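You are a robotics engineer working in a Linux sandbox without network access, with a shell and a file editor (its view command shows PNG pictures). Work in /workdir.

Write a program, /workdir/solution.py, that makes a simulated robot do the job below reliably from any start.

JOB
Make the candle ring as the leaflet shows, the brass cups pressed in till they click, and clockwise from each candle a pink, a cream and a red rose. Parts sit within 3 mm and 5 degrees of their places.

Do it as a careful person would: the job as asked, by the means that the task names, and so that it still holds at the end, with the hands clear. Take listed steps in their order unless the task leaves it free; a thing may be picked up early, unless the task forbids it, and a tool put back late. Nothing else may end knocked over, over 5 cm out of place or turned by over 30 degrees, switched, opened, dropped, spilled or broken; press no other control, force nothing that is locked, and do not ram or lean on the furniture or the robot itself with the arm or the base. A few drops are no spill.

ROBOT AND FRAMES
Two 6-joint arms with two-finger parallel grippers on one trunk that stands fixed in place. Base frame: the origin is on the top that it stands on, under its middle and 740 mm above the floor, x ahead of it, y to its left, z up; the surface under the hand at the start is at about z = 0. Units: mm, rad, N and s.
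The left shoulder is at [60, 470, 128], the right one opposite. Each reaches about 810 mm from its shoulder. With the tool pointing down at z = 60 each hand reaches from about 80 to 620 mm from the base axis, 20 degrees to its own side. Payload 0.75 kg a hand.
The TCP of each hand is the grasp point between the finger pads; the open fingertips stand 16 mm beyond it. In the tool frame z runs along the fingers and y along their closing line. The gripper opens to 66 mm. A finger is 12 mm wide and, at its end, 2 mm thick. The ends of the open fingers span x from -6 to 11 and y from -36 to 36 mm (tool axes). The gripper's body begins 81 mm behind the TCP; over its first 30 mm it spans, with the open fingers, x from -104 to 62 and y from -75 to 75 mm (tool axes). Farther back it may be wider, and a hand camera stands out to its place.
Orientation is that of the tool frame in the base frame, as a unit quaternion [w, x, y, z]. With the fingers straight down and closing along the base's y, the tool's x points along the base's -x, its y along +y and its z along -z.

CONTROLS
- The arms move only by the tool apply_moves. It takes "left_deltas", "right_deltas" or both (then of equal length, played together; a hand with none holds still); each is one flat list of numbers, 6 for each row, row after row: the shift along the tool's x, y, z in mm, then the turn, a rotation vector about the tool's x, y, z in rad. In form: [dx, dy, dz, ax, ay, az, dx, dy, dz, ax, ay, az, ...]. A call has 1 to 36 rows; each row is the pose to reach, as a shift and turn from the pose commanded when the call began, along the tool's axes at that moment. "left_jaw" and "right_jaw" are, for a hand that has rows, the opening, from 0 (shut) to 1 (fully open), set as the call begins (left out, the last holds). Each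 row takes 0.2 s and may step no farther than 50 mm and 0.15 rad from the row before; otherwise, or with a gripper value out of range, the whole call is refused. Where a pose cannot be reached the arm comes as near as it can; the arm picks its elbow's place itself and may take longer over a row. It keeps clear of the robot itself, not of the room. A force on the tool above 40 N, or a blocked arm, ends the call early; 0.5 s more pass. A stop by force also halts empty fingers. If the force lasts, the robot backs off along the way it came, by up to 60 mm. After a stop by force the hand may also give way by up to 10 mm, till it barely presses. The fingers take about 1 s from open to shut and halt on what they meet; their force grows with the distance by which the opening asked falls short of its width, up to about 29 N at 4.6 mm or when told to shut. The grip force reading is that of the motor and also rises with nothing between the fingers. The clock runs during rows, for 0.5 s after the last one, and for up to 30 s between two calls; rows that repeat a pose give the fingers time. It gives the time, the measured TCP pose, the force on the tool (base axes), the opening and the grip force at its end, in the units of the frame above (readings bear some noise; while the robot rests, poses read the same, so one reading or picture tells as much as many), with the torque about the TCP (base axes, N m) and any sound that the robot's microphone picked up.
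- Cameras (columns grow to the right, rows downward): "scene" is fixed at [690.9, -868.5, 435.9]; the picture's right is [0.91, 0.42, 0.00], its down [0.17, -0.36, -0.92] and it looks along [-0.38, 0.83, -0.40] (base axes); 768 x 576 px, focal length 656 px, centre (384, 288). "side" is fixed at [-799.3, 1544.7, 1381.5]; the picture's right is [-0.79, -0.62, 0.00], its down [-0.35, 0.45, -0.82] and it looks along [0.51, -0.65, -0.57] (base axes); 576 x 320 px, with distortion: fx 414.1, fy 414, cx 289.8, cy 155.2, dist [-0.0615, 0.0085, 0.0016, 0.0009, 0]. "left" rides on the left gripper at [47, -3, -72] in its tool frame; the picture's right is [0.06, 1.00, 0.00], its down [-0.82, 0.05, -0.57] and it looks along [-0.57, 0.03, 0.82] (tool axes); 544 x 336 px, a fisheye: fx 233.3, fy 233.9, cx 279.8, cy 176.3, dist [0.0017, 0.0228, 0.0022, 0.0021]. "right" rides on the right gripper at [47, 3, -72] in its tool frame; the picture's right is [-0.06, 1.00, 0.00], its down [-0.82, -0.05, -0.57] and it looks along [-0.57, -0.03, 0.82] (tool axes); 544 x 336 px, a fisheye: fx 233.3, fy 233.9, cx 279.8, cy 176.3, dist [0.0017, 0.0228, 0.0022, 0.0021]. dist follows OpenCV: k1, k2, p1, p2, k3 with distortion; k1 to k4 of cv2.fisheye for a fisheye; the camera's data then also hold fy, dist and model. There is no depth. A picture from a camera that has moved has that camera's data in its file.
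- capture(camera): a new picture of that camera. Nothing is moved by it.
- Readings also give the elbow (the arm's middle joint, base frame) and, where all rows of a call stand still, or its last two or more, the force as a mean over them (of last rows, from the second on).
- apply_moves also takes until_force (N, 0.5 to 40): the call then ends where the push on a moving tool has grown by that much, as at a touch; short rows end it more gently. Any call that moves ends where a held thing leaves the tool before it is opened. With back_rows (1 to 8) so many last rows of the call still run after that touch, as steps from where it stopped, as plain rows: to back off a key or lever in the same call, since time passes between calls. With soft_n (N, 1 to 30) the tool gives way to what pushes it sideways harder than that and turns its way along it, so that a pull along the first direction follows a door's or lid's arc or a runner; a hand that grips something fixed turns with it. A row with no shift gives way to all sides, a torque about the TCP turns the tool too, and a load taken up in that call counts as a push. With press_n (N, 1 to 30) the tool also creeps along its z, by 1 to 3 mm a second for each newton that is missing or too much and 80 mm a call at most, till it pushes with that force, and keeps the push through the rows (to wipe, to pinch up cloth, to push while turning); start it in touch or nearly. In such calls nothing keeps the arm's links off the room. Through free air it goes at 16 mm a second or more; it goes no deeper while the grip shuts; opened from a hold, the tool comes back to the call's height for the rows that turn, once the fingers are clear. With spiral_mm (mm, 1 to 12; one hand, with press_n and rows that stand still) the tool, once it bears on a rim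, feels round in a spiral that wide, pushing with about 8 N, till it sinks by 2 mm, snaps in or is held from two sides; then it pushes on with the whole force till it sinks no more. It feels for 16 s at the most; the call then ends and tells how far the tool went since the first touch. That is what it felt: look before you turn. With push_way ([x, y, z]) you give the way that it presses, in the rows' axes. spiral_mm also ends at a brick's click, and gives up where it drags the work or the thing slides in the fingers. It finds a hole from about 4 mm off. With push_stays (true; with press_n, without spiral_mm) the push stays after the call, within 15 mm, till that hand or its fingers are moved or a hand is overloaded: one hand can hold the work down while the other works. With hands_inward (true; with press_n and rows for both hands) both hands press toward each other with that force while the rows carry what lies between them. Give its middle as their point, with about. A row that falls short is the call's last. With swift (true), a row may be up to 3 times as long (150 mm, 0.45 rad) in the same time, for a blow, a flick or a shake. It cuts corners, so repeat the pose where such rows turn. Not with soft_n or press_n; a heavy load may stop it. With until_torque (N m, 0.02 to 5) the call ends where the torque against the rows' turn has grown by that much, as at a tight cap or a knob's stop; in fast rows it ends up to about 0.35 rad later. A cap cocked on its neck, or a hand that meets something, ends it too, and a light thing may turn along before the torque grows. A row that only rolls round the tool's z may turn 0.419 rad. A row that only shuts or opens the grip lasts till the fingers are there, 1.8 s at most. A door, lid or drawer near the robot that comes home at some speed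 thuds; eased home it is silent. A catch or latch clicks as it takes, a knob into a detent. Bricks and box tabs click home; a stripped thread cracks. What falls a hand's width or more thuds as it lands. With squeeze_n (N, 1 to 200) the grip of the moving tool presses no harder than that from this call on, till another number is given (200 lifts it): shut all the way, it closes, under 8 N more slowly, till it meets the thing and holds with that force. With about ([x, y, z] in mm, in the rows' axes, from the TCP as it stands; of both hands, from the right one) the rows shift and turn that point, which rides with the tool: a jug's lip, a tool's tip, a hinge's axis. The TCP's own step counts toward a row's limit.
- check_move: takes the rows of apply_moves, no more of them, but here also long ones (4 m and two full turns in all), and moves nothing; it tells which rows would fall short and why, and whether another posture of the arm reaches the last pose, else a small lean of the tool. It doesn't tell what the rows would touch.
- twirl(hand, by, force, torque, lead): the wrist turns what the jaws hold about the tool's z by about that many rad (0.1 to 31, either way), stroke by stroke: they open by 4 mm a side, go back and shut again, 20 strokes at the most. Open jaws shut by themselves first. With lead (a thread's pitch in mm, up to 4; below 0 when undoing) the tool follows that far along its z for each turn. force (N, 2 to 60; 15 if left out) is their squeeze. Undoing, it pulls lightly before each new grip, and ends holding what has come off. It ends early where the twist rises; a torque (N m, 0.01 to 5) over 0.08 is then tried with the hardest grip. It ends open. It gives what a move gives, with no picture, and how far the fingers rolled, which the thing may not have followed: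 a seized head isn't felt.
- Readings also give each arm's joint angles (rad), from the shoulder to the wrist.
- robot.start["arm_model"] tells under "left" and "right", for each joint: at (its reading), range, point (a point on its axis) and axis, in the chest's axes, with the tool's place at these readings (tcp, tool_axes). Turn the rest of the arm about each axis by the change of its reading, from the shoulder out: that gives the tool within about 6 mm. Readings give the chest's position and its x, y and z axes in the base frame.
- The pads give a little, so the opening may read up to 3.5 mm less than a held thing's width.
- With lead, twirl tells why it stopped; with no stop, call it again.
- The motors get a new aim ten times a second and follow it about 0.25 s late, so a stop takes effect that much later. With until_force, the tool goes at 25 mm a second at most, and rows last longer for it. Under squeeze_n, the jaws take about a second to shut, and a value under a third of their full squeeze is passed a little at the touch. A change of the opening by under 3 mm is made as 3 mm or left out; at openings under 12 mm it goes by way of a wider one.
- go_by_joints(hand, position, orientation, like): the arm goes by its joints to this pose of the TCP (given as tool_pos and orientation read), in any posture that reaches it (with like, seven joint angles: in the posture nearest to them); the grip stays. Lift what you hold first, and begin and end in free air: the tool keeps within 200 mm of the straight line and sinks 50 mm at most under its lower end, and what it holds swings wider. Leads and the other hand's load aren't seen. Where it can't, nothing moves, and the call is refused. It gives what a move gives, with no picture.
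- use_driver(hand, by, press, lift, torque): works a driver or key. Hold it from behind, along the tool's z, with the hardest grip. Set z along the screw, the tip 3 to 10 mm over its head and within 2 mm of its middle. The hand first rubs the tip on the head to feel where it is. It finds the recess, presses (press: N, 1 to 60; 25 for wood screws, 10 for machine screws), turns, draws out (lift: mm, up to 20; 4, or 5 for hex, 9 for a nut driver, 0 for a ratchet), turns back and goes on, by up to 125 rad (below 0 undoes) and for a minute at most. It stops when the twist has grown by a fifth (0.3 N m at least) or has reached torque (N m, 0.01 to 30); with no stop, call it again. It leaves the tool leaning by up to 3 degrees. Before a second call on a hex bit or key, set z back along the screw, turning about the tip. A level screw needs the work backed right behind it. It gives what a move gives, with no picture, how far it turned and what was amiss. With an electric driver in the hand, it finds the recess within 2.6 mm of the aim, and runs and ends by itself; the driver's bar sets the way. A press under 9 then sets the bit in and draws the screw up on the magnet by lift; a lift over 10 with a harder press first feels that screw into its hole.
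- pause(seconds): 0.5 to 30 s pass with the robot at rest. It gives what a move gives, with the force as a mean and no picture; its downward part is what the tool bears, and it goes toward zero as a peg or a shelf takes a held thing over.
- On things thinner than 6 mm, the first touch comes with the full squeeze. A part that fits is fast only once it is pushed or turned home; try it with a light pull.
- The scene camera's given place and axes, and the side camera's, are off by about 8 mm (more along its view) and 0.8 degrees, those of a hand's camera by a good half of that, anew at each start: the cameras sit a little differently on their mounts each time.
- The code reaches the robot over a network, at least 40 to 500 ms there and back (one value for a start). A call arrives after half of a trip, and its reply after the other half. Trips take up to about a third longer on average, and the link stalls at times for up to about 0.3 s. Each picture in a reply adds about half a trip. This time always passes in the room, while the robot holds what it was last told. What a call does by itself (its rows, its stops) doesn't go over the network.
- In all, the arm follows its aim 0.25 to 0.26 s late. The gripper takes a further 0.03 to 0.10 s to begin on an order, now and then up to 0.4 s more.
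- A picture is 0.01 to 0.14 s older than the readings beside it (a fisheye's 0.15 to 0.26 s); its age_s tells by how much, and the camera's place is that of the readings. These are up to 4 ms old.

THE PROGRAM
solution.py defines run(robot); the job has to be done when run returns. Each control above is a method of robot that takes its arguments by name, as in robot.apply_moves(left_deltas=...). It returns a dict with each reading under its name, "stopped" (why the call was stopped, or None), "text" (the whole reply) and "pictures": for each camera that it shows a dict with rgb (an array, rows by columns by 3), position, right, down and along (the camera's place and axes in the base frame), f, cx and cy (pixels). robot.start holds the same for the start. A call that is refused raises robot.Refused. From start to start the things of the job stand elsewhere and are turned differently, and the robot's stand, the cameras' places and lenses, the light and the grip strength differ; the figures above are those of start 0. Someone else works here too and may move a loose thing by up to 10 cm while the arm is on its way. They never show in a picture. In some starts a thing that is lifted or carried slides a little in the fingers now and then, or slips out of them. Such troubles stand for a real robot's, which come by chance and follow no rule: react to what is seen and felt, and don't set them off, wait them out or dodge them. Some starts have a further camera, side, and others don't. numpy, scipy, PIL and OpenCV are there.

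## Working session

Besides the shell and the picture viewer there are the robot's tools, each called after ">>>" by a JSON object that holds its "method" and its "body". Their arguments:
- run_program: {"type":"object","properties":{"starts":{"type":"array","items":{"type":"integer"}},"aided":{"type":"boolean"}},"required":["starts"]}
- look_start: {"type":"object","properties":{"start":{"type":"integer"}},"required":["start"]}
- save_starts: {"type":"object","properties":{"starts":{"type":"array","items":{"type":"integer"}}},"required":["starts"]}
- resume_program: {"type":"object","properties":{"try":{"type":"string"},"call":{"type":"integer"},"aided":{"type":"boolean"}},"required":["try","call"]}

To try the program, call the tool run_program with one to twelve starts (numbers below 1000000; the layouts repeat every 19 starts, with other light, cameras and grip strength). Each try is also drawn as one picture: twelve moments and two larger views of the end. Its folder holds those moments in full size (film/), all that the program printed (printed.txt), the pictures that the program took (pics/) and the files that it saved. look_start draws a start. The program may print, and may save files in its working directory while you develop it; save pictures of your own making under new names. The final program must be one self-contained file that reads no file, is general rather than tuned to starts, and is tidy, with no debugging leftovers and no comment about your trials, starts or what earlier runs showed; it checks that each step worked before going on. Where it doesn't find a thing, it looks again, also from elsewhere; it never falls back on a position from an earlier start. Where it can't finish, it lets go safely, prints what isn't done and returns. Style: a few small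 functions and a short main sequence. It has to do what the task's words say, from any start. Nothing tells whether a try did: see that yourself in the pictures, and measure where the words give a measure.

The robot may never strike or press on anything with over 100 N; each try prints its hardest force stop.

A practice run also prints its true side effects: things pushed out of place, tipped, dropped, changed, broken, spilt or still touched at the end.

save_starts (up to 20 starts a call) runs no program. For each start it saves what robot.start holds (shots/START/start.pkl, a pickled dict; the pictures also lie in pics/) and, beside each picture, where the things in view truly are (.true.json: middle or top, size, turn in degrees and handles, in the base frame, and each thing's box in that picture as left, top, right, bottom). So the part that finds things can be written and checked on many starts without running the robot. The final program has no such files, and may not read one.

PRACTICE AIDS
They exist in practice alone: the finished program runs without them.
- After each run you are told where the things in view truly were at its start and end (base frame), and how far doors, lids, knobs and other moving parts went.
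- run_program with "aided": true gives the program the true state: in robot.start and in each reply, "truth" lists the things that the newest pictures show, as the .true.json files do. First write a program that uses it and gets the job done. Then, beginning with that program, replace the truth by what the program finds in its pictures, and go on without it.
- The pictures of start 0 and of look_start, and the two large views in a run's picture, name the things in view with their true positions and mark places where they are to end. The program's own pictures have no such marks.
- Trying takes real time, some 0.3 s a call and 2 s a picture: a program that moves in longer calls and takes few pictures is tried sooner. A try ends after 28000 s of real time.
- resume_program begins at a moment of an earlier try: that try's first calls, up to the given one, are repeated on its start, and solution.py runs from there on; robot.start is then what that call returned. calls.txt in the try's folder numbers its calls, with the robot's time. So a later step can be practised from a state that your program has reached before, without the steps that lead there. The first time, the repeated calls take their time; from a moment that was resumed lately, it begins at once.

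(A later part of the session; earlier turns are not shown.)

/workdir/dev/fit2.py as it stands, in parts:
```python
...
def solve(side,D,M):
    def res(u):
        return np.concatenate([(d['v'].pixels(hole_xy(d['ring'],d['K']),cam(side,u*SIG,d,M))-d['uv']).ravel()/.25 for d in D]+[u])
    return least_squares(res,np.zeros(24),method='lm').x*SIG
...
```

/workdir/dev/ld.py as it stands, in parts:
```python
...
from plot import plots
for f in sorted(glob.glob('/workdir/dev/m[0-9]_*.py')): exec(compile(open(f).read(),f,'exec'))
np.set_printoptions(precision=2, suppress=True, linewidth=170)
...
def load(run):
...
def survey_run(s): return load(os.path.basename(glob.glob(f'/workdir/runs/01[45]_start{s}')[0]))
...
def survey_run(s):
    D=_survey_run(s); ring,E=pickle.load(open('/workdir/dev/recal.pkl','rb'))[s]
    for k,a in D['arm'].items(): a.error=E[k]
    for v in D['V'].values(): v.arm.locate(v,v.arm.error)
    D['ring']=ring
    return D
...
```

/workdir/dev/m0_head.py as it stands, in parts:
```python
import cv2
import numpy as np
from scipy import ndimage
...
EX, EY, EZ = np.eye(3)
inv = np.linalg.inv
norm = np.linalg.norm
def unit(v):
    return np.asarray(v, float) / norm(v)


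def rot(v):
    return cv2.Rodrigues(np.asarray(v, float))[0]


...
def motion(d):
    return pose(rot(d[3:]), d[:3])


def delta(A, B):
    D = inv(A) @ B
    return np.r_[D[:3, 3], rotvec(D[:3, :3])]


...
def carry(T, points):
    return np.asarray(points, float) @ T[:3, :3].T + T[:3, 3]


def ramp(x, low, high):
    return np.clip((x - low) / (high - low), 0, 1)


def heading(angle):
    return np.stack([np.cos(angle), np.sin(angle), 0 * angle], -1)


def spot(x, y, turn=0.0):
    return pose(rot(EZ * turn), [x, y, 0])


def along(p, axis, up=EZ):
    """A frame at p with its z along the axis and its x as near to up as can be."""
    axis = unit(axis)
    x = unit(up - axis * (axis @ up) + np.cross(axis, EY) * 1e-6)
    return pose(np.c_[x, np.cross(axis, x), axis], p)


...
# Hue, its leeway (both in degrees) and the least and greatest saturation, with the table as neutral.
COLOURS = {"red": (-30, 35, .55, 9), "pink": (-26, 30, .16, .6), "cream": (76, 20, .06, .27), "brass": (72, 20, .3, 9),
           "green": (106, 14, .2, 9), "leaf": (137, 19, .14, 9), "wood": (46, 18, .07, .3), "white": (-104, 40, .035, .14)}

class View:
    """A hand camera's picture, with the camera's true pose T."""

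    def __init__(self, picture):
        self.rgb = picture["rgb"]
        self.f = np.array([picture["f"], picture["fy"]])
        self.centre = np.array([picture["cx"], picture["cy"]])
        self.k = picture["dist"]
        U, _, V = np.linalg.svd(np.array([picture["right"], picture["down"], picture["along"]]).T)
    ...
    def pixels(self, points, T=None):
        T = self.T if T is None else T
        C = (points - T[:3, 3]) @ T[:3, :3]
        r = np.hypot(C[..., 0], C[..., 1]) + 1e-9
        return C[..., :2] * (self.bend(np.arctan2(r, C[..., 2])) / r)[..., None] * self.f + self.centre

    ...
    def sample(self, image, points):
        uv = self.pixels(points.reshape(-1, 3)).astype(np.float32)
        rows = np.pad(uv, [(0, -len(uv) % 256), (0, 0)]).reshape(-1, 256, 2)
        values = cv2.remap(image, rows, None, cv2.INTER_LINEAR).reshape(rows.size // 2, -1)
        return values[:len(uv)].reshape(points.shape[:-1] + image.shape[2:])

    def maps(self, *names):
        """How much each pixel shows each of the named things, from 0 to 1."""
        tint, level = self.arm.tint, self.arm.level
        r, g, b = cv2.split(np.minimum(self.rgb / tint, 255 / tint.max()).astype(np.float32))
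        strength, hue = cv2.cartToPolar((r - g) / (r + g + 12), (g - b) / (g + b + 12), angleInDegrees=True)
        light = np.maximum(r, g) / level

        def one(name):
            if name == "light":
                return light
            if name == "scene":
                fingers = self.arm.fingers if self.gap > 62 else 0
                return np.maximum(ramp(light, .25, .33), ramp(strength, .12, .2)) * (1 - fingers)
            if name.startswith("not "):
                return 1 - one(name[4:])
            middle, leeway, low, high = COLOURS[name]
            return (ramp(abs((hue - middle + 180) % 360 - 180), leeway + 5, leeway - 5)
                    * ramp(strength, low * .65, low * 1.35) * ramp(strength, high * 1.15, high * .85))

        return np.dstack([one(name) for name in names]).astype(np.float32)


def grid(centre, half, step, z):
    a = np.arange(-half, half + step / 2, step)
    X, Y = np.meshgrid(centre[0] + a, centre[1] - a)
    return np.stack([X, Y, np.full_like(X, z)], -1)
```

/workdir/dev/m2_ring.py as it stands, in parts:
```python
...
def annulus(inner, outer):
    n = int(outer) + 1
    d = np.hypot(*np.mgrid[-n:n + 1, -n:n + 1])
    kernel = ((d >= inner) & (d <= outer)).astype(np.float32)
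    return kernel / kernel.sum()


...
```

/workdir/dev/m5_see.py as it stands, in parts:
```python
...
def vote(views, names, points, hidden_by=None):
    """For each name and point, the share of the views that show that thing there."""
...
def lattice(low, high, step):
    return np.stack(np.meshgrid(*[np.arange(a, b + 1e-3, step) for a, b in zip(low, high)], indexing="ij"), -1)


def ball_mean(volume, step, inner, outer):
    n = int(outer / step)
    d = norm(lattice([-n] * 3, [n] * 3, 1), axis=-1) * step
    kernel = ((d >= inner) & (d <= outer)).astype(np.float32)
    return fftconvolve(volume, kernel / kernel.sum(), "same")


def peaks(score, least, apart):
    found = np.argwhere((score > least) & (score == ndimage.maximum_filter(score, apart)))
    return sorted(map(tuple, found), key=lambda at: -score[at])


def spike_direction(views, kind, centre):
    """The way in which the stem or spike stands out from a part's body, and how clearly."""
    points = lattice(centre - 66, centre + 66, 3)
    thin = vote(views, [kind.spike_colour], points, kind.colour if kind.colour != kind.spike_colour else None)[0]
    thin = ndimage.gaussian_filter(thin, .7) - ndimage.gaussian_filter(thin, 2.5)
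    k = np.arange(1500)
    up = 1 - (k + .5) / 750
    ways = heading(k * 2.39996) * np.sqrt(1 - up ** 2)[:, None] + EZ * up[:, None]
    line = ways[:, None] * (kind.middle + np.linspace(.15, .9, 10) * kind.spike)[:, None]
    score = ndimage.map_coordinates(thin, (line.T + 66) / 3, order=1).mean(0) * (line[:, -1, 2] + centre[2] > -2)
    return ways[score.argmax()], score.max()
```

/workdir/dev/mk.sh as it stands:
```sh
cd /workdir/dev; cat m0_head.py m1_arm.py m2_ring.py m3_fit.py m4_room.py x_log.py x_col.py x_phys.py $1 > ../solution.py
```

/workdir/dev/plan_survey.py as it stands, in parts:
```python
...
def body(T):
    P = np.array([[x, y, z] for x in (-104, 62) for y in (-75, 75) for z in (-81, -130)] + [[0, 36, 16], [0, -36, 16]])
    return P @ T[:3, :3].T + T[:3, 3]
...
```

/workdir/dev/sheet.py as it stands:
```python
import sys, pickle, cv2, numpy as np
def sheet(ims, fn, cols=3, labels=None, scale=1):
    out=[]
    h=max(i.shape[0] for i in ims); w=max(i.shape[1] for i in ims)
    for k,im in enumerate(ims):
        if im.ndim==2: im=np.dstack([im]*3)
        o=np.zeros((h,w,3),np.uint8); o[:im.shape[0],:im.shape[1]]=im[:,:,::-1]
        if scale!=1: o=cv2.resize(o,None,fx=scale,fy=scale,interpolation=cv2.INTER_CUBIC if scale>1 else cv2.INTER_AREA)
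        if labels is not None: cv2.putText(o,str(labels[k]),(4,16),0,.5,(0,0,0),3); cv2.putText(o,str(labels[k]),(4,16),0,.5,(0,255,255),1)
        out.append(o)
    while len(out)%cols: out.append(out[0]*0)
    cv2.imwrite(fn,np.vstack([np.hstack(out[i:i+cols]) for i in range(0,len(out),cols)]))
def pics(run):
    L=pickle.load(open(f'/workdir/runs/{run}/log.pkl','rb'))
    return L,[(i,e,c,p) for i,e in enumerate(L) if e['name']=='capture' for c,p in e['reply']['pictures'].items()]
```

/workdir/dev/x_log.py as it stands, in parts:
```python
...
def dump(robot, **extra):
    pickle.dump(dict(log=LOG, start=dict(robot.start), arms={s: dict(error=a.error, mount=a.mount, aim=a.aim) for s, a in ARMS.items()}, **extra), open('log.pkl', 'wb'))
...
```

View /workdir/v/a.png

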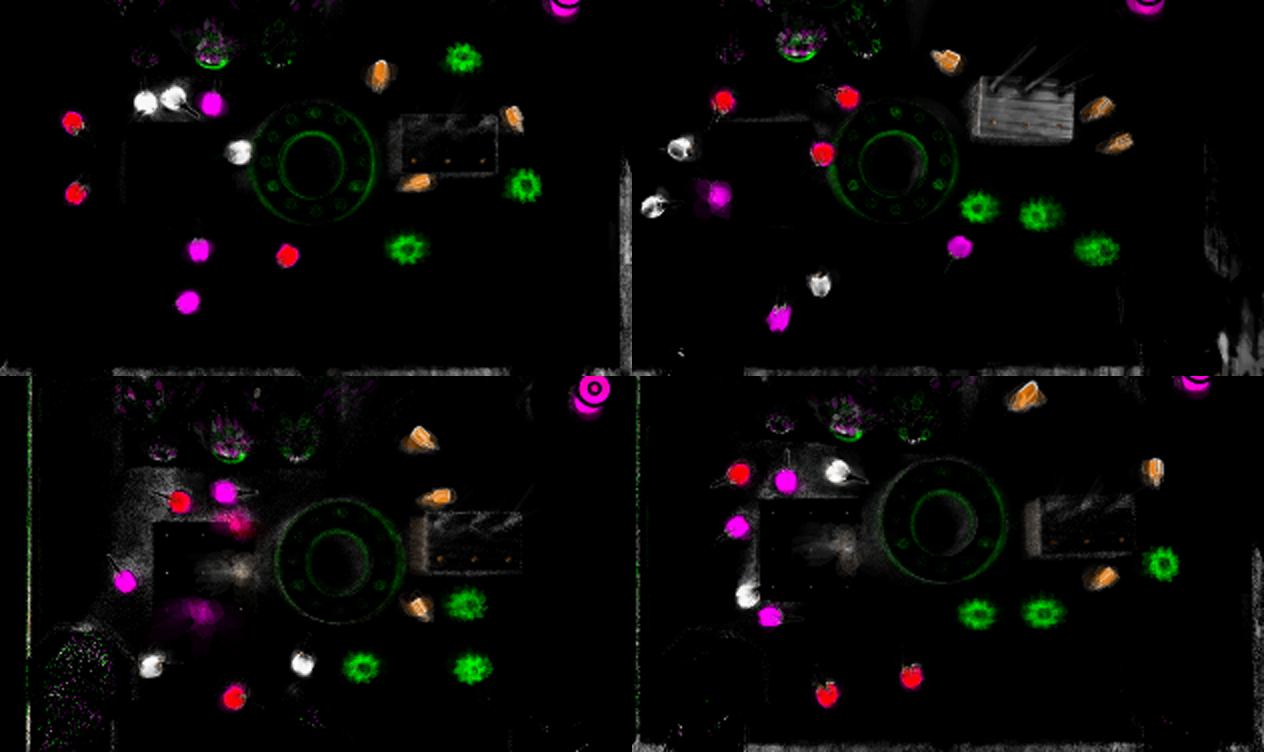

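```bash
cd /workdir/dev; rm -f ../v/a.png; cat > m3_fit.py <<'E'


def turned(*profile):
    """Surface points of a body of revolution about z, from (z, radius) pairs."""
    return np.concatenate([heading(np.arange(32) * np.pi / 16) * r + EZ * z for z, r in profile])


def outline(eye, points, spacing=1.5):
    """Points along the outline of a convex body seen from eye, and their outward normals."""
    d = points - eye
    w = unit(d.mean(0))
    u = unit(np.cross(w, [.3, .5, .1]))
    flat = d @ np.c_[u, np.cross(w, u)] * (norm(d.mean(0)) / (d @ w))[:, None]
    a = cv2.convexHull(flat.astype(np.float32), returnPoints=False)[:, 0]
    b = np.roll(a, -1)
    ends = np.r_[0, np.cumsum(norm(flat[b] - flat[a], axis=1))]
    at = np.interp(np.arange(0, ends[-1], spacing), ends, np.arange(len(ends)))
    a, b = a[at.astype(int)], b[at.astype(int)]
    normals = np.cross(d[b], d[a])
    return points[a] + (points[b] - points[a]) * (at % 1)[:, None], normals / (norm(normals, axis=1)[:, None] + 1e-9)


def find_edges(view, maps, points, normals, reach, either_way):
    """Along each normal: where the first map falls, how clearly, and whether the second lets it be seen."""
    step = max(.25, reach / 16)
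    width = max(3, int(max(1.5, norm(points[0] - view.T[:3, 3]) / 130) / step))
    s = np.arange(-int(reach / step) - width, int(reach / step) + width + 1) * step
    values, seen = np.moveaxis(view.sample(maps, points[:, None] + normals[:, None] * s[None, :, None]), -1, 0).copy()
    fall = cv2.filter2D(values, -1, np.r_[np.ones(width), 0, -np.ones(width)][None] / width)
    seen = cv2.erode(seen, np.ones((1, 2 * width + 1)))
    fall, s = (seen * (abs(fall) if either_way else fall))[:, width:-width], s[width:-width]
    best = (fall * np.exp(-(s / reach) ** 2)).argmax(1)
    near = (abs(s - s[best][:, None]) < width * step) * np.maximum(fall, 0) ** 2
    return (near * s).sum(1) / (near.sum(1) + 1e-9), ramp(fall.max(1), .2, .6), seen[:, seen.shape[1] // 2]


def fit_outline(views, pieces, T, spread, reaches=(8, 5, 3, 2, 1.5, 1.5)):
    """Move a body's pose T till its outlines lie on the pictures' edges; spread is how far it may be off.

    Also gives, for each picture and piece, the share of the outline that agrees and the share that is in sight.
    """
    start, hold = T, np.diag(1 / np.square(spread))
    maps = {(view, name): view.maps(name, "scene") for view in views for name in {piece[0] for piece in pieces}}
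    for reach in reaches:
        marks = []
        for view in views:
            for name, points, rough in pieces:
                X, N = outline(view.T[:3, 3], carry(T, points))
                edges = find_edges(view, maps[view, name], X, N, reach + rough, name == "light")
                x, n = carry(inv(T), X), N @ T[:3, :3]
                marks.append(np.c_[n, np.cross(x, n), np.transpose(edges), np.hypot(rough, norm(X - view.T[:3, 3], axis=1) / 400)])
        J, (shift, clear, seen, noise) = np.concatenate(marks)[:, :6], np.concatenate(marks)[:, 6:].T
        step = np.zeros(6)
        for _ in range(6):
            weight = clear / noise ** 2 / 8 / (1 + ((shift - J @ step) / (noise + reach / 6)) ** 2) ** 2
            step = np.linalg.solve((J.T * weight) @ J + hold, (J.T * weight) @ shift + hold @ delta(T, start))
        T = T @ motion(step)
    agree = clear * (abs(shift - J @ step) < np.minimum(2.5 * noise, 3))
    shares = [part.mean(0) for part in np.split(np.c_[agree, seen], np.cumsum([len(m) for m in marks])[:-1])]
    return T, *np.transpose(shares).reshape(2, len(views), -1)
E
python - <<'E'
s=open('m0_head.py').read()
s=s.replace('''                return light
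''','''                return 2.5 * np.log(light + .2)
''')
s=s.replace('import cv2\n','from types import SimpleNamespace\n\nimport cv2\n',1)
open('m0_head.py','w').write(s)
s=open('m5_see.py').read()
s=s[:s.index('def spike_direction')]
s=s.replace('''    return fftconvolve(volume, kernel / kernel.sum(), "same")''','''    return fftconvolve(np.pad(volume, n, "edge"), kernel / kernel.sum(), "valid")''')
s+='''def spike_direction(views, kind, centre):
    """The way in which the stem or spike stands out from a part's body, and how clearly."""
    colour = kind.pieces[1][0]
    thin = vote(views, [colour], lattice(centre - 66, centre + 66, 3), kind.colour if kind.colour != colour else None)[0]
    thin = ndimage.gaussian_filter(thin, .7) - ndimage.gaussian_filter(thin, 2.5)
    up = np.linspace(-1, 1, 1500)
    ways = heading(np.arange(1500) * 2.39996) * np.sqrt(1 - up ** 2)[:, None] + EZ * up[:, None]
    line = ways[:, None] * (kind.length / 2 + np.linspace(.15, .9, 10) * kind.spike)[:, None]
    score = ndimage.map_coordinates(thin, (line.T + 66) / 3, order=1).mean(0) * (line[:, -1, 2] + centre[2] > -2)
    return ways[score.argmax()], score.max()


def best_views(views, p, count=6):
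    """The nearest pictures that show the point."""
    def worth(view):
        return view.sample(view.maps("scene"), p + turned((0, 25))).mean() * view.arm.trust / norm(view.T[:3, 3] - p)

    near = sorted(views, key=lambda view: norm(view.T[:3, 3] - p))[:24]
    return sorted(near, key=worth, reverse=True)[:count]


def agreement(agree, seen):
    """How well a fit's first two pieces lie on the edges in sight."""
    return (agree.sum(0) / (seen.sum(0) + .3))[:2].mean()
'''
open('m5_see.py','w').write(s)
E
cat > m3a_kinds.py <<'E'


def rose(colour, step):
    head = turned((-40, 15), (-30, 18), (-16, 19), (-8, 16), (-3, 11), (0, 5))
    return SimpleNamespace(name=colour + " rose", colour=colour, step=step, length=42, radius=20.5, spike=42,
                           pieces=[(colour, head, 1.5), ("green", turned((8, 3), (41, 2.4), (42, 1.7)), 0)])


# A part's frame has its origin in the middle of the body's base; its z points down when the part is in place.
LEAF = np.array([[34, 0, -4], [28, 3.8, -4], [21.5, 4.8, -4], [16.7, 3, -4], [16.7, -9, -4], [24.5, -11.4, -4], [29.6, -7, -4]]) * [1, -1, 1]
CUP = SimpleNamespace(name="cup", colour="brass", step=0, length=28, radius=13, spike=22,
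                      pieces=[("brass", turned((-28, 13), (0, 13)), 0), ("brass", turned((0, 3.5), (18, 3.5), (22, 2)), 0)])
COLLAR = SimpleNamespace(name="collar", colour="leaf", step=0, length=16, radius=16.5, spike=0,
                         pieces=[("not leaf", turned((-16, 14)), 0), ("not leaf", turned((0, 14)), 0), ("leaf", turned((-16, 16.5), (0, 16.5)), 0)]
                         + [("leaf", LEAF @ rot(EZ * k * np.pi / 4), .8) for k in range(8)])
CANDLE = SimpleNamespace(name="candle", colour="light", step=0, length=110, radius=10, spike=0,
                         pieces=[("light", turned((-110, 1.5), (-100, 10), (0, 10)), 0)])
ROSES = [rose("red", 3), rose("cream", 2), rose("pink", 1)]
E
cat > x_col.py <<'E'
def draw(v, T, pieces, half=70, scale=3, mid=0):
    c = v.pixels(T[:3, 3] + T[:3, 2] * mid).round().astype(int)
    im = cv2.getRectSubPix(v.rgb, (2 * half + 1, 2 * half + 1), (float(c[0]), float(c[1]))); im = cv2.resize(im, None, fx=scale, fy=scale, interpolation=cv2.INTER_CUBIC)
    for _, P, _ in pieces:
        X, N = outline(v.T[:3, 3], carry(T, P))
        for u in (v.pixels(X) - c + half + .5) * scale - .5:
            cv2.circle(im, tuple((u * 8).round().astype(int)), 6, (0, 255, 255), -1, cv2.LINE_AA, 3)
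    return im
E
sed -i 's#m\[0-9\]_\*.py#m[0-9]*_*.py#' ld.py; mv m3a_kinds.py m3z_kinds.py; ls m*_*.py; python -c "
import glob; print(sorted(glob.glob('m[0-9]*_*.py')))"
cat > t.py <<'E'
from ld import *
import time
out={}
for s in map(int,sys.argv[1:]):
    D=survey_run(s); V=D['views']; kinds=[CUP,*ROSES]
    t=time.time(); P=lattice((-70,-640,-10),(700,620,100),5)
    vol=vote(V,[k.colour for k in kinds],P); out[s]=[]
    for k,v in zip(kinds,vol):
        R=max(k.radius,15)
        sc=(ball_mean(v,5,0,R-3)-ball_mean(v,5,R+3,R+10))*(P[...,2]>k.radius-4)*(P[...,2]<80)
        for at in peaks(sc,.2,7)[:5]:
            c=P[at]; way,st=spike_direction(V,k,c)
            W=best_views(V,c); T,ag,se=fit_outline(W,k.pieces,along(c+way*k.length/2,way),[8,8,8,.3,.3,.01])
            q=agreement(ag,se); e=''
            if k is not CUP:
                tr=min([t for t in D['truth'] if 'rose' in t['name']],key=lambda t:norm(t['centre']+D['off']-T[:3,3]))
                az=np.radians(tr['yaw']+90); ti=np.radians(tr['tilt']); a=np.array([np.sin(ti)*np.cos(az),np.sin(ti)*np.sin(az),-np.cos(ti)])
                e='err %s %.0f tilt %d'%((T[:3,3]-tr['centre']-D['off']).round(1),np.degrees(np.arccos(np.clip(a@T[:3,2],-1,1))),tr['tilt'])
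            print(s,k.name,c.astype(int),'blob %.2f stem %.2f q %.2f'%(sc[at],st,q),(ag.sum(0)/(se.sum(0)+.3)),T[2,2].round(2),e)
    print(time.time()-t)
E
python t.py 4 18 16
```

```text
m0_head.py
m1_arm.py
m2_ring.py
m3_fit.py
m3z_kinds.py
m4_room.py
m5_see.py
['m0_head.py', 'm1_arm.py', 'm2_ring.py', 'm3_fit.py', 'm3z_kinds.py', 'm4_room.py', 'm5_see.py']
4 cup [ 540 -140   15] blob 0.57 stem 0.24 q 0.42 [0.63 0.2 ] -0.3 
4 cup [ 315 -215   10] blob 0.52 stem 0.17 q 0.36 [0.59 0.14] 0.93 
4 cup [ 450 -400   15] blob 0.45 stem 0.25 q 0.42 [0.54 0.29] 0.97 
4 red rose [170  45  25] blob 0.67 stem 0.27 q 0.71 [0.52 0.89] -0.05 err [ 1.8 -0.4 -0.6] 3 tilt 90
4 red rose [290 470  25] blob 0.61 stem 0.29 q 0.62 [0.4  0.85] -0.1 err [-4.4  0.8  1.2] 6 tilt 90
4 red rose [435 475  30] blob 0.58 stem 0.30 q 0.64 [0.45 0.84] 0.12 err [ 2.9  3.4 -4.8] 7 tilt 90
4 cream rose [370 135  35] blob 0.51 stem 0.22 q 0.64 [0.48 0.8 ] 0.12 err [-1.1 -3.9  3.6] 9 tilt 105
4 cream rose [475 330  25] blob 0.49 stem 0.26 q 0.68 [0.73 0.63] -0.02 err [ 2.5  0.8 -1. ] 2 tilt 90
4 cream rose [480 280  35] blob 0.44 stem 0.34 q 0.71 [0.61 0.81] 0.06 err [-1.  -0.5 -1. ] 4 tilt 90
4 cream rose [470 300  75] blob 0.25 stem 0.34 q 0.39 [0.27 0.51] -0.75 err [-5.6 23.3 34.2] 59 tilt 90
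4 cream rose [ -70 -345   35] blob 0.22 stem 0.00 q 0.11 [0.21 0.  ] -0.99 err [-223.3 -402.2   -7.1] 93 tilt 90
4 pink rose [ 75 245  25] blob 0.64 stem 0.17 q 0.74 [0.87 0.61] -0.13 err [-2.1  0.4 -1.8] 8 tilt 90
4 pink rose [470 200  25] blob 0.62 stem 0.29 q 0.80 [0.91 0.7 ] -0.04 err [0.9 0.  0.1] 2 tilt 90
4 pink rose [180 225  25] blob 0.61 stem 0.29 q 0.80 [0.87 0.73] 0.08 err [-0.5 -0.2  0.5] 2 tilt 96
4 pink rose [ 670 -500   20] blob 0.27 stem 0.00 q 0.26 [0.52 0.  ] -0.99 err [ 181.8 -694.1  -21.9] 100 tilt 90
4 pink rose [ 670 -520   50] blob 0.26 stem 0.00 q 0.22 [0.45 0.  ] -0.9 err [ 185.9 -715.7    7. ] 73 tilt 90
23.93108606338501
18 cup [565 -20  10] blob 0.45 stem 0.24 q 0.41 [0.73 0.09] 0.71 
18 cup [ 465 -320   10] blob 0.35 stem 0.13 q 0.38 [0.4  0.36] 0.67 
18 cup [ 395 -355   10] blob 0.34 stem 0.14 q 0.26 [0.41 0.11] 0.66 
18 red rose [485 190  25] blob 0.64 stem 0.34 q 0.73 [0.65 0.8 ] 0.06 err [ 0.3  1.1 -2.5] 3 tilt 90
18 red rose [475 435  35] blob 0.63 stem 0.34 q 0.59 [0.38 0.8 ] -0.07 err [ 1.8 -5.5  4.9] 13 tilt 97
18 red rose [370 240  30] blob 0.57 stem 0.26 q 0.77 [0.76 0.78] 0.2 err [-1.4 -1.  -1.8] 1 tilt 100
18 cream rose [110 245  20] blob 0.45 stem 0.27 q 0.72 [0.75 0.7 ] 0.03 err [-4.5 -3.  -1.9] 2 tilt 90
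18 cream rose [390 520  30] blob 0.41 stem 0.28 q 0.70 [0.56 0.83] 0.05 err [-3.   0.4 -2. ] 3 tilt 90
18 cream rose [270 580  30] blob 0.36 stem 0.30 q 0.66 [0.67 0.64] -0.01 err [-1.8 -5.2 -0.7] 1 tilt 90
18 cream rose [ -10 -560   20] blob 0.25 stem 0.00 q 0.10 [0.2 0. ] -0.99 err [-176.7 -533.6  -25.6] 95 tilt 90
18 cream rose [ -45 -360   60] blob 0.22 stem 0.00 q 0.13 [0.25 0.  ] 0.67 err [-200.5 -324.2   55.4] 95 tilt 90
18 pink rose [290 445  50] blob 0.63 stem 0.29 q 0.87 [0.92 0.83] -0.03 err [-2.8 -0.2 -0.1] 2 tilt 90
18 pink rose [ 45 325  30] blob 0.58 stem 0.34 q 0.73 [0.71 0.74] 0.0 err [-3.3 -1.1 -1.1] 2 tilt 90
18 pink rose [190 -35  20] blob 0.51 stem 0.33 q 0.89 [0.92 0.87] -0.07 err [ 0.6 -1.2 -0.2] 4 tilt 90
20.681829929351807
16 cup [ 440 -260   10] blob 0.50 stem 0.16 q 0.40 [0.59 0.2 ] 0.92 
16 cup [ 565 -220   10] blob 0.43 stem 0.19 q 0.38 [0.61 0.15] 0.98 
16 cup [ 215 -215   10] blob 0.38 stem 0.17 q 0.47 [0.56 0.38] -0.04 
16 red rose [ 40 155  30] blob 0.63 stem 0.27 q 0.76 [0.64 0.89] -0.04 err [1.5 1.2 0.2] 3 tilt 90
16 red rose [425 260  25] blob 0.56 stem 0.37 q 0.81 [0.72 0.9 ] 0.05 err [-0.1  1.  -2.8] 3 tilt 90
16 red rose [380 150  50] blob 0.36 stem 0.19 q 0.41 [0.51 0.32] -0.75 err [-0.9  0.  -1.3] 8 tilt 43
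16 cream rose [100  15  25] blob 0.57 stem 0.34 q 0.79 [0.84 0.74] 0.0 err [ 2.2 -0.8 -1.7] 1 tilt 90
16 cream rose [100 320  25] blob 0.49 stem 0.37 q 0.75 [0.76 0.75] 0.01 err [-0.1 -4.2 -3.8] 1 tilt 90
16 cream rose [285 140  65] blob 0.45 stem 0.06 q 0.42 [0.85 0.  ] -0.98 err [ 1.2  3.4 -2. ] 10 tilt 2
16 cream rose [130 350  75] blob 0.25 stem 0.09 q 0.22 [0.24 0.19] -0.57 err [23.4 28.7 40. ] 42 tilt 90
16 pink rose [210 215  65] blob 0.64 stem 0.06 q 0.50 [0.97 0.02] -0.99 err [-1.   0.8 -3.4] 8 tilt 2
16 pink rose [270 370  25] blob 0.60 stem 0.40 q 0.87 [0.88 0.86] -0.04 err [-0.7  0.3 -0.1] 2 tilt 90
16 pink rose [445 170  30] blob 0.60 stem 0.39 q 0.86 [0.87 0.86] -0.06 err [ 0.3 -0.2  0.5] 3 tilt 90
16 pink rose [375 140  55] blob 0.33 stem 0.15 q 0.56 [0.73 0.39] -0.77 err [ 0.1  1.2 -2.3] 7 tilt 43
16 pink rose [ 625 -550   20] blob 0.28 stem 0.00 q 0.26 [0.52 0.  ] -0.98 err [ 180.5 -700.1  -19.7] 89 tilt 90
22.37594985961914
```

```bash
cd /workdir/dev; python - <<'E'
s=open('m0_head.py').read()
old=s[s.index('COLOURS ='):s.index('class View')]
s=s.replace(old,'''COLOURS = {"rosy": (-27, 33, .17, 9), "cream": (76, 20, .06, .27), "brass": (72, 20, .27, 9), "green": (106, 14, .2, 9),
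           "leaf": (137, 19, .14, 9), "wood": (46, 18, .07, .3), "white": (-104, 40, .035, .14)}


''')
s=s.replace('''(r - g) / (r + g + 12), (g - b) / (g + b + 12), angleInDegrees''','''(r - g) / (r + g + level / 16), (g - b) / (g + b + level / 16), angleInDegrees''')
s=s.replace('tint, level = self.arm.tint, self.arm.level','tint, level = self.arm.tint, float(self.arm.level)')
open('m0_head.py','w').write(s)
s=open('m3z_kinds.py').read()
s=s.replace('def rose(colour, step):','def rose(name, colour, step):').replace('name=colour + " rose"','name=name + " rose"')
s=s.replace('ROSES = [rose("red", 3), rose("cream", 2), rose("pink", 1)]','RED, CREAM, PINK = rose("red", "rosy", 3), rose("cream", "cream", 2), rose("pink", "rosy", 1)')
open('m3z_kinds.py','w').write(s)
s=open('m5_see.py').read()
s=s[:s.index('def spike_direction')]
s+='''def best_views(views, p, count=6):
    """The nearest pictures that show the point."""
    def worth(view):
        return view.sample(view.maps("scene"), p + turned((0, 25))).mean() * view.arm.trust / norm(view.T[:3, 3] - p)

    near = sorted(views, key=lambda view: norm(view.T[:3, 3] - p))[:24]
    return sorted(near, key=worth, reverse=True)[:count]


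def fit_part(views, kind, guesses, spread):
    """The best of the guessed poses, fitted to the pictures, with how well it agrees."""
    parts = []
    for guess in guesses:
        T, agree, seen = fit_outline(views, kind.pieces, guess, spread)
        parts.append(SimpleNamespace(kind=kind, T=T, score=(agree.sum(0) / (seen.sum(0) + .3))[:2].mean()))
        if parts[-1].score > .7:
            break
    return max(parts, key=lambda part: part.score)


def spike_directions(views, kind, centre):
    """The likeliest ways in which the stem or spike stands out from a part's body."""
    colour = kind.pieces[1][0]
    thin = vote(views, [colour], lattice(centre - 66, centre + 66, 3), kind.colour if kind.colour != colour else None)[0] ** 2
    thin = ndimage.gaussian_filter(thin, .7) - ndimage.gaussian_filter(thin, 2.5)
    up = np.linspace(-1, 1, 1500)
    ways = heading(np.arange(1500) * 2.39996) * np.sqrt(1 - up ** 2)[:, None] + EZ * up[:, None]
    line = ways[:, None] * (kind.length / 2 + np.linspace(.15, .9, 10) * kind.spike)[:, None]
    score = ndimage.map_coordinates(thin, (line.T + 66) / 3, order=1).mean(0) * (1 - .6 * np.maximum(up, 0)) + .03 * (up < -.99)
    score[line[:, -1, 2] + centre[2] < -2] = -1
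    for _ in range(3):
        way = ways[score.argmax()]
        score[ways @ way > .85] = -1
        yield way


def is_red(views, centre):
    r, g, _ = sum(view.sample(view.rgb, centre + turned((-6, 10), (6, 10))).mean(0) / view.arm.tint for view in views)
    return r > 3 * g


def find_spiked(views, kind, points, volume):
    """Roses or cups: round blobs of their colour, each with its stem or spike."""
    size, z = max(kind.radius, 15), points[..., 2]
    blob = (ball_mean(volume, 5, 0, size - 3) - ball_mean(volume, 5, size + 3, size + 10)) * (z > kind.radius - 4) * (z < 80)
    for at in peaks(blob, .25, 7)[:12]:
        centre = points[at]
        near = best_views(views, centre)
        guesses = (along(centre + way * kind.length / 2, way) for way in spike_directions(near, kind, centre))
        part = fit_part(near, RED if kind is PINK and is_red(near, centre) else kind, guesses, [8, 8, 8, .3, .3, .01])
        part.score += blob[at]
        yield part


def find_collars(views, points, volume):
    kernel = np.pad(annulus(3.4, 5.4), 3) - np.pad(annulus(0, 2), 6) / 2 - annulus(7.4, 8.5) / 2
    score = ndimage.convolve(volume, kernel[..., None], mode="nearest") * (points[..., 2] >= 0) * (points[..., 2] < 50)
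    for at in peaks(score, .3, 11)[:6]:
        near, a = best_views(views, points[at]), np.arange(96) * np.pi / 48
        tips = vote(near, ["leaf"], points[at] + np.array([[[27]], [[29]], [[31]]]) * heading(a))[0]
        turn = np.angle((tips * np.exp(8j * a)).sum()) / 8
        guesses = [along(points[at] + up * EZ * -4, -up * EZ, heading(turn + up * .07)) for up in (1, -1)]
        part = fit_part(near, COLLAR, guesses, [6, 6, 6, .1, .1, .1])
        part.score += score[at]
        yield part


def find_candles(views, block):
    """Candles that stand in the block."""
    points = carry(block, lattice((-BLOCK[0], -BLOCK[1], BLOCK[2]), BLOCK, 1.0)[:, :, 0])
    wood = vote(views, ["wood"], points)[0]
    score = cv2.filter2D(wood, -1, np.pad(annulus(0, 9), 7) * -1 + annulus(12, 16))
    for at in peaks(score, .25, 41)[:3]:
        foot = points[at] * [1, 1, 0] + EZ * 6
        part = fit_part(best_views(views, points[at], 8), CANDLE, [along(foot, -EZ)], [3, 3, .3, .01, .01, .01])
        part.score += score[at]
        yield part


def middle(part):
    return carry(part.T, [0, 0, -part.kind.length / 2])


def find_parts(views, low, high, block):
    """All parts between two corners of the table, the surest first."""
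    points = lattice((*low, -10), (*high, 100), 5)
    *spiked, leaf = vote(views, ["brass", "rosy", "cream", "leaf"], points)
    found = [part for kind, volume in zip((CUP, PINK, CREAM), spiked) for part in find_spiked(views, kind, points, volume)]
    found += [*find_collars(views, points, leaf), *find_candles(views, block)]
    parts = []
    for part in sorted(found, key=lambda part: -part.score):
        if all(norm(middle(part) - middle(other)) > .8 * (part.kind.radius + other.kind.radius) for other in parts):
            parts.append(part)
    return parts


RACK, BLOCK, LEAFLET = (100, 100, 25), (57, 97, 28), (20, 215, 4)


def find_plate(views, colour, size, low, high):
    """Where a rectangle of this colour, half length, half width and height lies, and how clearly."""
    points = lattice((*low, size[2]), (*high, size[2]), 3)[:, :, 0]
    image, best = vote(views, [colour], points)[0], (-1, None)
    n = int(np.hypot(*size[:2]) / 3) + 6
    offsets = lattice((-n, -n), (n, n), 1) * 3
    for turn in np.radians(np.arange(-90, 90, 1.5)):
        beyond = (abs(offsets @ rot(EZ * turn)[:2, :2]) - size[:2]).max(-1)
        inside, border = ramp(beyond, 1.5, -1.5), ramp(abs(beyond - 7), 8.5, 5.5)
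        score = cv2.filter2D(image, -1, inside / inside.sum() - border / border.sum(), borderType=cv2.BORDER_CONSTANT)
        if score.max() > best[0]:
            best = score.max(), spot(*points.reshape(-1, 3)[score.argmax(), :2], turn)
    return best
'''
open('m5_see.py','w').write(s)
E
cat > evalsee.py <<'E'
from ld import *
import time
for s in map(int,sys.argv[1:]):
    D=survey_run(s); V=D['views']; t=time.time(); lo,hi=(-70,-640),(700,620)
    F={n:find_plate(V,c,z,lo,hi) for n,c,z in (('rack','white',RACK),('block','wood',BLOCK),('leaflet','white',LEAFLET))}
    print(s,*['%s %.2f (%.0f %.0f %.1f)'%(n,q,T[0,3],T[1,3],np.degrees(np.arctan2(T[1,0],T[0,0]))) for n,(q,T) in F.items()],round(time.time()-t))
    parts=find_parts(V,lo,hi,F['block'][1])
    for k in (CUP,COLLAR,CANDLE,RED,CREAM,PINK):
        o=''
        for p in [p for p in parts if p.kind is k]:
            T=p.T
            if k is CUP: o+=' | %.2f %s %.2f'%(p.score,middle(p).round().astype(int),T[2,2]); continue
            tr=min([t for t in D['truth'] if k.name.split()[-1] in t['name']],key=lambda t:norm(t['centre']+D['off']-T[:3,3]))
            az=np.radians(tr['yaw']+90); ti=np.radians(tr['tilt']); a=np.array([np.sin(ti)*np.cos(az),np.sin(ti)*np.sin(az),-np.cos(ti)])
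            e=(T[:3,3] if k.spike else middle(p))-tr['centre']-D['off']
            o+=' | %.2f %.0fmm %.0fd'%(p.score,norm(e),np.degrees(np.arccos(np.clip(a@T[:3,2],-1,1))))
        print('  ',k.name,o)
    pickle.dump(dict(F=F,parts=[(p.kind.name,p.T,p.score) for p in parts],ring=D['ring'],err={k:a.error for k,a in D['arm'].items()}),open(f'seen/{s}.pkl','wb'))
    print('  ',round(time.time()-t),flush=True)
E
mkdir -p seen; export OMP_NUM_THREADS=1 OPENBLAS_NUM_THREADS=1; (python evalsee.py 0 1 2 3 4 > o1.txt 2>&1 & python evalsee.py 18 16 5 6 7 > o2.txt 2>&1; wait); cat o1.txt o2.txt
```

```text
0 rack 0.26 (128 -535 -49.5) block 0.49 (365 -268 -3.0) leaflet 0.19 (137 374 78.0) 5
   cup  | 1.31 [553 -49  13] 0.03 | 1.23 [ 541 -138   13] 0.01 | 1.22 [ 180 -355   13] 0.02
   collar  | 1.48 1mm 1d | 1.43 1mm 4d | 1.28 1mm 2d
   candle  | 1.03 1mm 0d | 0.94 1mm 0d | 0.90 1mm 1d
   red rose  | 1.53 1mm 5d | 1.43 2mm 0d | 1.41 4mm 4d
   cream rose  | 1.26 2mm 178d | 1.00 3mm 3d | 0.93 2mm 8d
   pink rose  | 1.52 1mm 2d | 1.49 1mm 2d | 1.13 3mm 5d | 0.60 756mm 58d
   18
1 rack 0.27 (338 263 -90.0) block 0.46 (386 -280 3.0) leaflet 0.19 (140 374 78.0) 4
   cup  | 1.16 [ 169 -181   13] -0.05 | 1.12 [577 -92  12] -0.17 | 0.93 [ 585 -214    9] 0.36
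   collar  | 1.35 2mm 1d | 1.19 1mm 1d | 1.16 2mm 2d
   candle  | 0.96 2mm 0d | 0.94 1mm 0d | 0.87 2mm 0d
   red rose  | 1.52 3mm 2d | 1.47 2mm 2d | 1.15 6mm 3d
   cream rose  | 1.35 4mm 1d | 1.11 4mm 2d | 1.05 6mm 1d
   pink rose  | 1.48 1mm 1d | 1.37 2mm 2d | 1.15 4mm 11d | 0.55 703mm 128d | 0.55 672mm 53d
   18
2 rack 0.22 (332 263 -90.0) block 0.49 (380 -286 3.0) leaflet 0.27 (452 -604 -90.0) 4
   cup  | 1.18 [ 651 -170   13] 0.15 | 0.98 [ 502 -427    9] 0.11 | 0.98 [ 277 -324    5] 0.74 | 0.50 [ 627 -199   47] -0.43
   collar  | 1.41 2mm 2d | 1.36 6mm 176d | 1.33 6mm 176d
   candle  | 0.97 2mm 0d | 0.89 2mm 0d | 0.88 1mm 0d
   red rose  | 1.46 2mm 6d | 1.42 3mm 3d | 1.41 3mm 4d
   cream rose  | 1.28 1mm 6d | 1.18 2mm 2d | 0.96 4mm 14d
   pink rose  | 1.50 2mm 1d | 1.48 2mm 4d | 1.41 1mm 2d | 0.54 702mm 154d | 0.50 708mm 140d | 0.43 693mm 125d
   19
3 rack 0.19 (74 464 -7.5) block 0.54 (347 -322 0.0) leaflet 0.20 (-46 416 76.5) 4
   cup  | 1.16 [ 221 -381   13] -0.11 | 1.16 [ 486 -189   13] 0.03 | 1.09 [ 240 -209   15] 0.04
   collar  | 1.31 6mm 178d | 1.16 5mm 176d | 1.15 5mm 177d
   candle  | 0.89 0mm 0d | 0.81 1mm 0d | 0.72 0mm 0d
   red rose  | 1.45 2mm 1d | 1.42 2mm 1d | 1.35 3mm 2d
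   cream rose  | 1.26 2mm 1d | 1.14 4mm 1d | 1.00 4mm 7d | 0.89 47mm 11d
   pink rose  | 1.51 2mm 7d | 1.44 1mm 3d | 1.17 3mm 7d | 0.66 729mm 93d
   19
4 rack 0.40 (332 263 -90.0) block 0.47 (389 -274 0.0) leaflet 0.20 (137 374 78.0) 4
   cup  | 1.22 [ 541 -141   12] -0.00 | 1.19 [ 317 -220   13] -0.03 | 0.91 [ 451 -406   11] 0.99
   collar  | 1.39 5mm 177d | 1.35 1mm 1d | 0.93 7mm 175d
   candle  | 1.02 0mm 0d | 0.96 0mm 0d | 0.93 0mm 0d
   red rose  | 1.46 3mm 1d | 1.37 3mm 1d | 1.35 3mm 3d
   cream rose  | 1.17 3mm 2d | 1.15 2mm 4d | 1.15 5mm 9d | 0.64 42mm 59d
   pink rose  | 1.43 1mm 2d | 1.41 1mm 1d | 1.39 3mm 8d | 0.56 727mm 63d
   18
18 rack 0.37 (86 -463 -4.5) block 0.27 (476 -133 18.0) leaflet 0.21 (200 416 39.0) 4
   cup  | 1.07 [568 -21   9] 0.28 | 0.79 [ 468 -323   12] 0.67 | 0.66 [ 395 -360   16] -0.02
   collar  | 1.19 8mm 174d | 1.11 2mm 1d | 1.00 2mm 1d
   candle  | 0.65 2mm 0d | 0.47 1mm 0d | 0.31 91mm 0d
   red rose  | 1.41 2mm 1d | 1.29 5mm 5d | 1.27 3mm 2d
   cream rose  | 1.17 6mm 2d | 1.10 4mm 3d | 1.02 6mm 1d
   pink rose  | 1.51 3mm 2d | 1.41 1mm 4d | 1.29 4mm 2d
   17
16 rack 0.42 (287 215 -90.0) block 0.52 (344 -322 0.0) leaflet 0.29 (416 -622 -90.0) 4
   cup  | 1.24 [ 441 -263   13] -0.10 | 1.05 [ 563 -220   12] 0.05 | 0.98 [ 218 -217   14] -0.04
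   collar  | 1.32 2mm 5d | 1.21 1mm 1d | 0.62 2mm 2d
   candle  | 0.97 1mm 0d | 0.93 0mm 0d | 0.91 0mm 0d
   red rose  | 1.46 2mm 5d | 1.40 2mm 2d | 1.21 2mm 8d
   cream rose  | 1.36 3mm 1d | 1.24 3mm 10d | 0.82 42mm 173d
   pink rose  | 1.48 1mm 2d | 1.46 1mm 3d | 1.17 4mm 8d | 0.59 758mm 57d
   17
5 rack 0.49 (338 266 -90.0) block 0.42 (395 -271 -1.5) leaflet 0.21 (104 383 78.0) 4
   cup  | 1.16 [ 279 -504   13] -0.00 | 1.15 [ 545 -251   11] 0.11 | 1.06 [ 415 -436   17] 0.51
   collar  | 1.29 2mm 1d | 1.13 2mm 1d | 0.90 7mm 174d
   candle  | 1.02 1mm 0d | 0.98 1mm 0d | 0.88 1mm 1d
   red rose  | 1.53 3mm 4d | 1.36 2mm 3d | 1.16 2mm 4d
   cream rose  | 1.41 3mm 2d | 1.39 2mm 3d | 1.28 5mm 1d | 0.40 237mm 36d
   pink rose  | 1.52 4mm 3d | 1.51 2mm 3d | 1.48 1mm 3d | 0.54 695mm 91d
   18
6 rack 0.40 (335 263 -90.0) block 0.47 (362 -265 13.5) leaflet 0.18 (194 -496 42.0) 4
   cup  | 1.20 [ 641 -106   12] -0.10 | 1.18 [ 430 -467   11] -0.03 | 0.94 [ 341 -451   14] -0.07
   collar  | 1.40 2mm 1d | 1.20 6mm 178d | 0.98 8mm 177d
   candle  | 0.95 0mm 0d | 0.93 0mm 0d | 0.90 0mm 0d
   red rose  | 1.48 2mm 1d | 1.43 1mm 2d | 1.13 2mm 5d
   cream rose  | 1.41 2mm 4d | 1.32 2mm 2d | 1.29 4mm 2d
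   pink rose  | 1.52 3mm 6d | 1.48 1mm 1d | 1.46 1mm 2d | 0.57 681mm 68d
   17
7 rack 0.40 (338 260 -90.0) block 0.47 (392 -280 -1.5) leaflet 0.35 (461 -616 -90.0) 4
   cup  | 1.28 [ 480 -174   12] -0.11 | 1.13 [ 335 -473   13] 0.03 | 1.01 [ 186 -317   14] 0.02
   collar  | 1.35 4mm 1d | 1.27 2mm 1d | 0.97 6mm 174d
   candle  | 1.03 3mm 0d | 0.93 3mm 1d | 0.90 3mm 0d
   red rose  | 1.31 4mm 0d | 1.21 5mm 5d | 1.15 3mm 5d
   cream rose  | 1.33 6mm 2d | 1.19 4mm 1d | 1.00 7mm 17d
   pink rose  | 1.37 4mm 2d | 1.34 3mm 2d | 1.21 4mm 5d | 0.61 741mm 88d
   18
```

```bash
cd /workdir/dev; cat > t.py <<'E'
from ld import *
K={k.name:k for k in (CUP,COLLAR,CANDLE,RED,CREAM,PINK)}
ims=[]
for s,name,i in [(4,'cup',2),(2,'cup',2),(5,'cup',2),(18,'cup',1),(0,'cream rose',0),(16,'cream rose',2),(4,'collar',1),(16,'collar',2)]:
    D=survey_run(s); S=pickle.load(open(f'seen/{s}.pkl','rb')); T=[p[1] for p in S['parts'] if p[0]==name][i]; k=K[name]
    c=carry(T,[0,0,-k.length/2]); W=best_views(D['views'],c)
    ims+=[draw(v,T,k.pieces,33,3) for v in W]
    if k is CUP: c[2]=13
    P=grid(c,50,.5,c[2]); ims.append((vote(W,[k.colour],P)[0]*255).astype(np.uint8))
    v=W[0]; m=(v.maps(k.colour,'green','scene')*255).astype(np.uint8); v.rgb=m; ims.append(draw(v,T,[],33,3))
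sheet(ims,'/workdir/v/a.png',8)
E
python t.py
```

```text
(no output)
```

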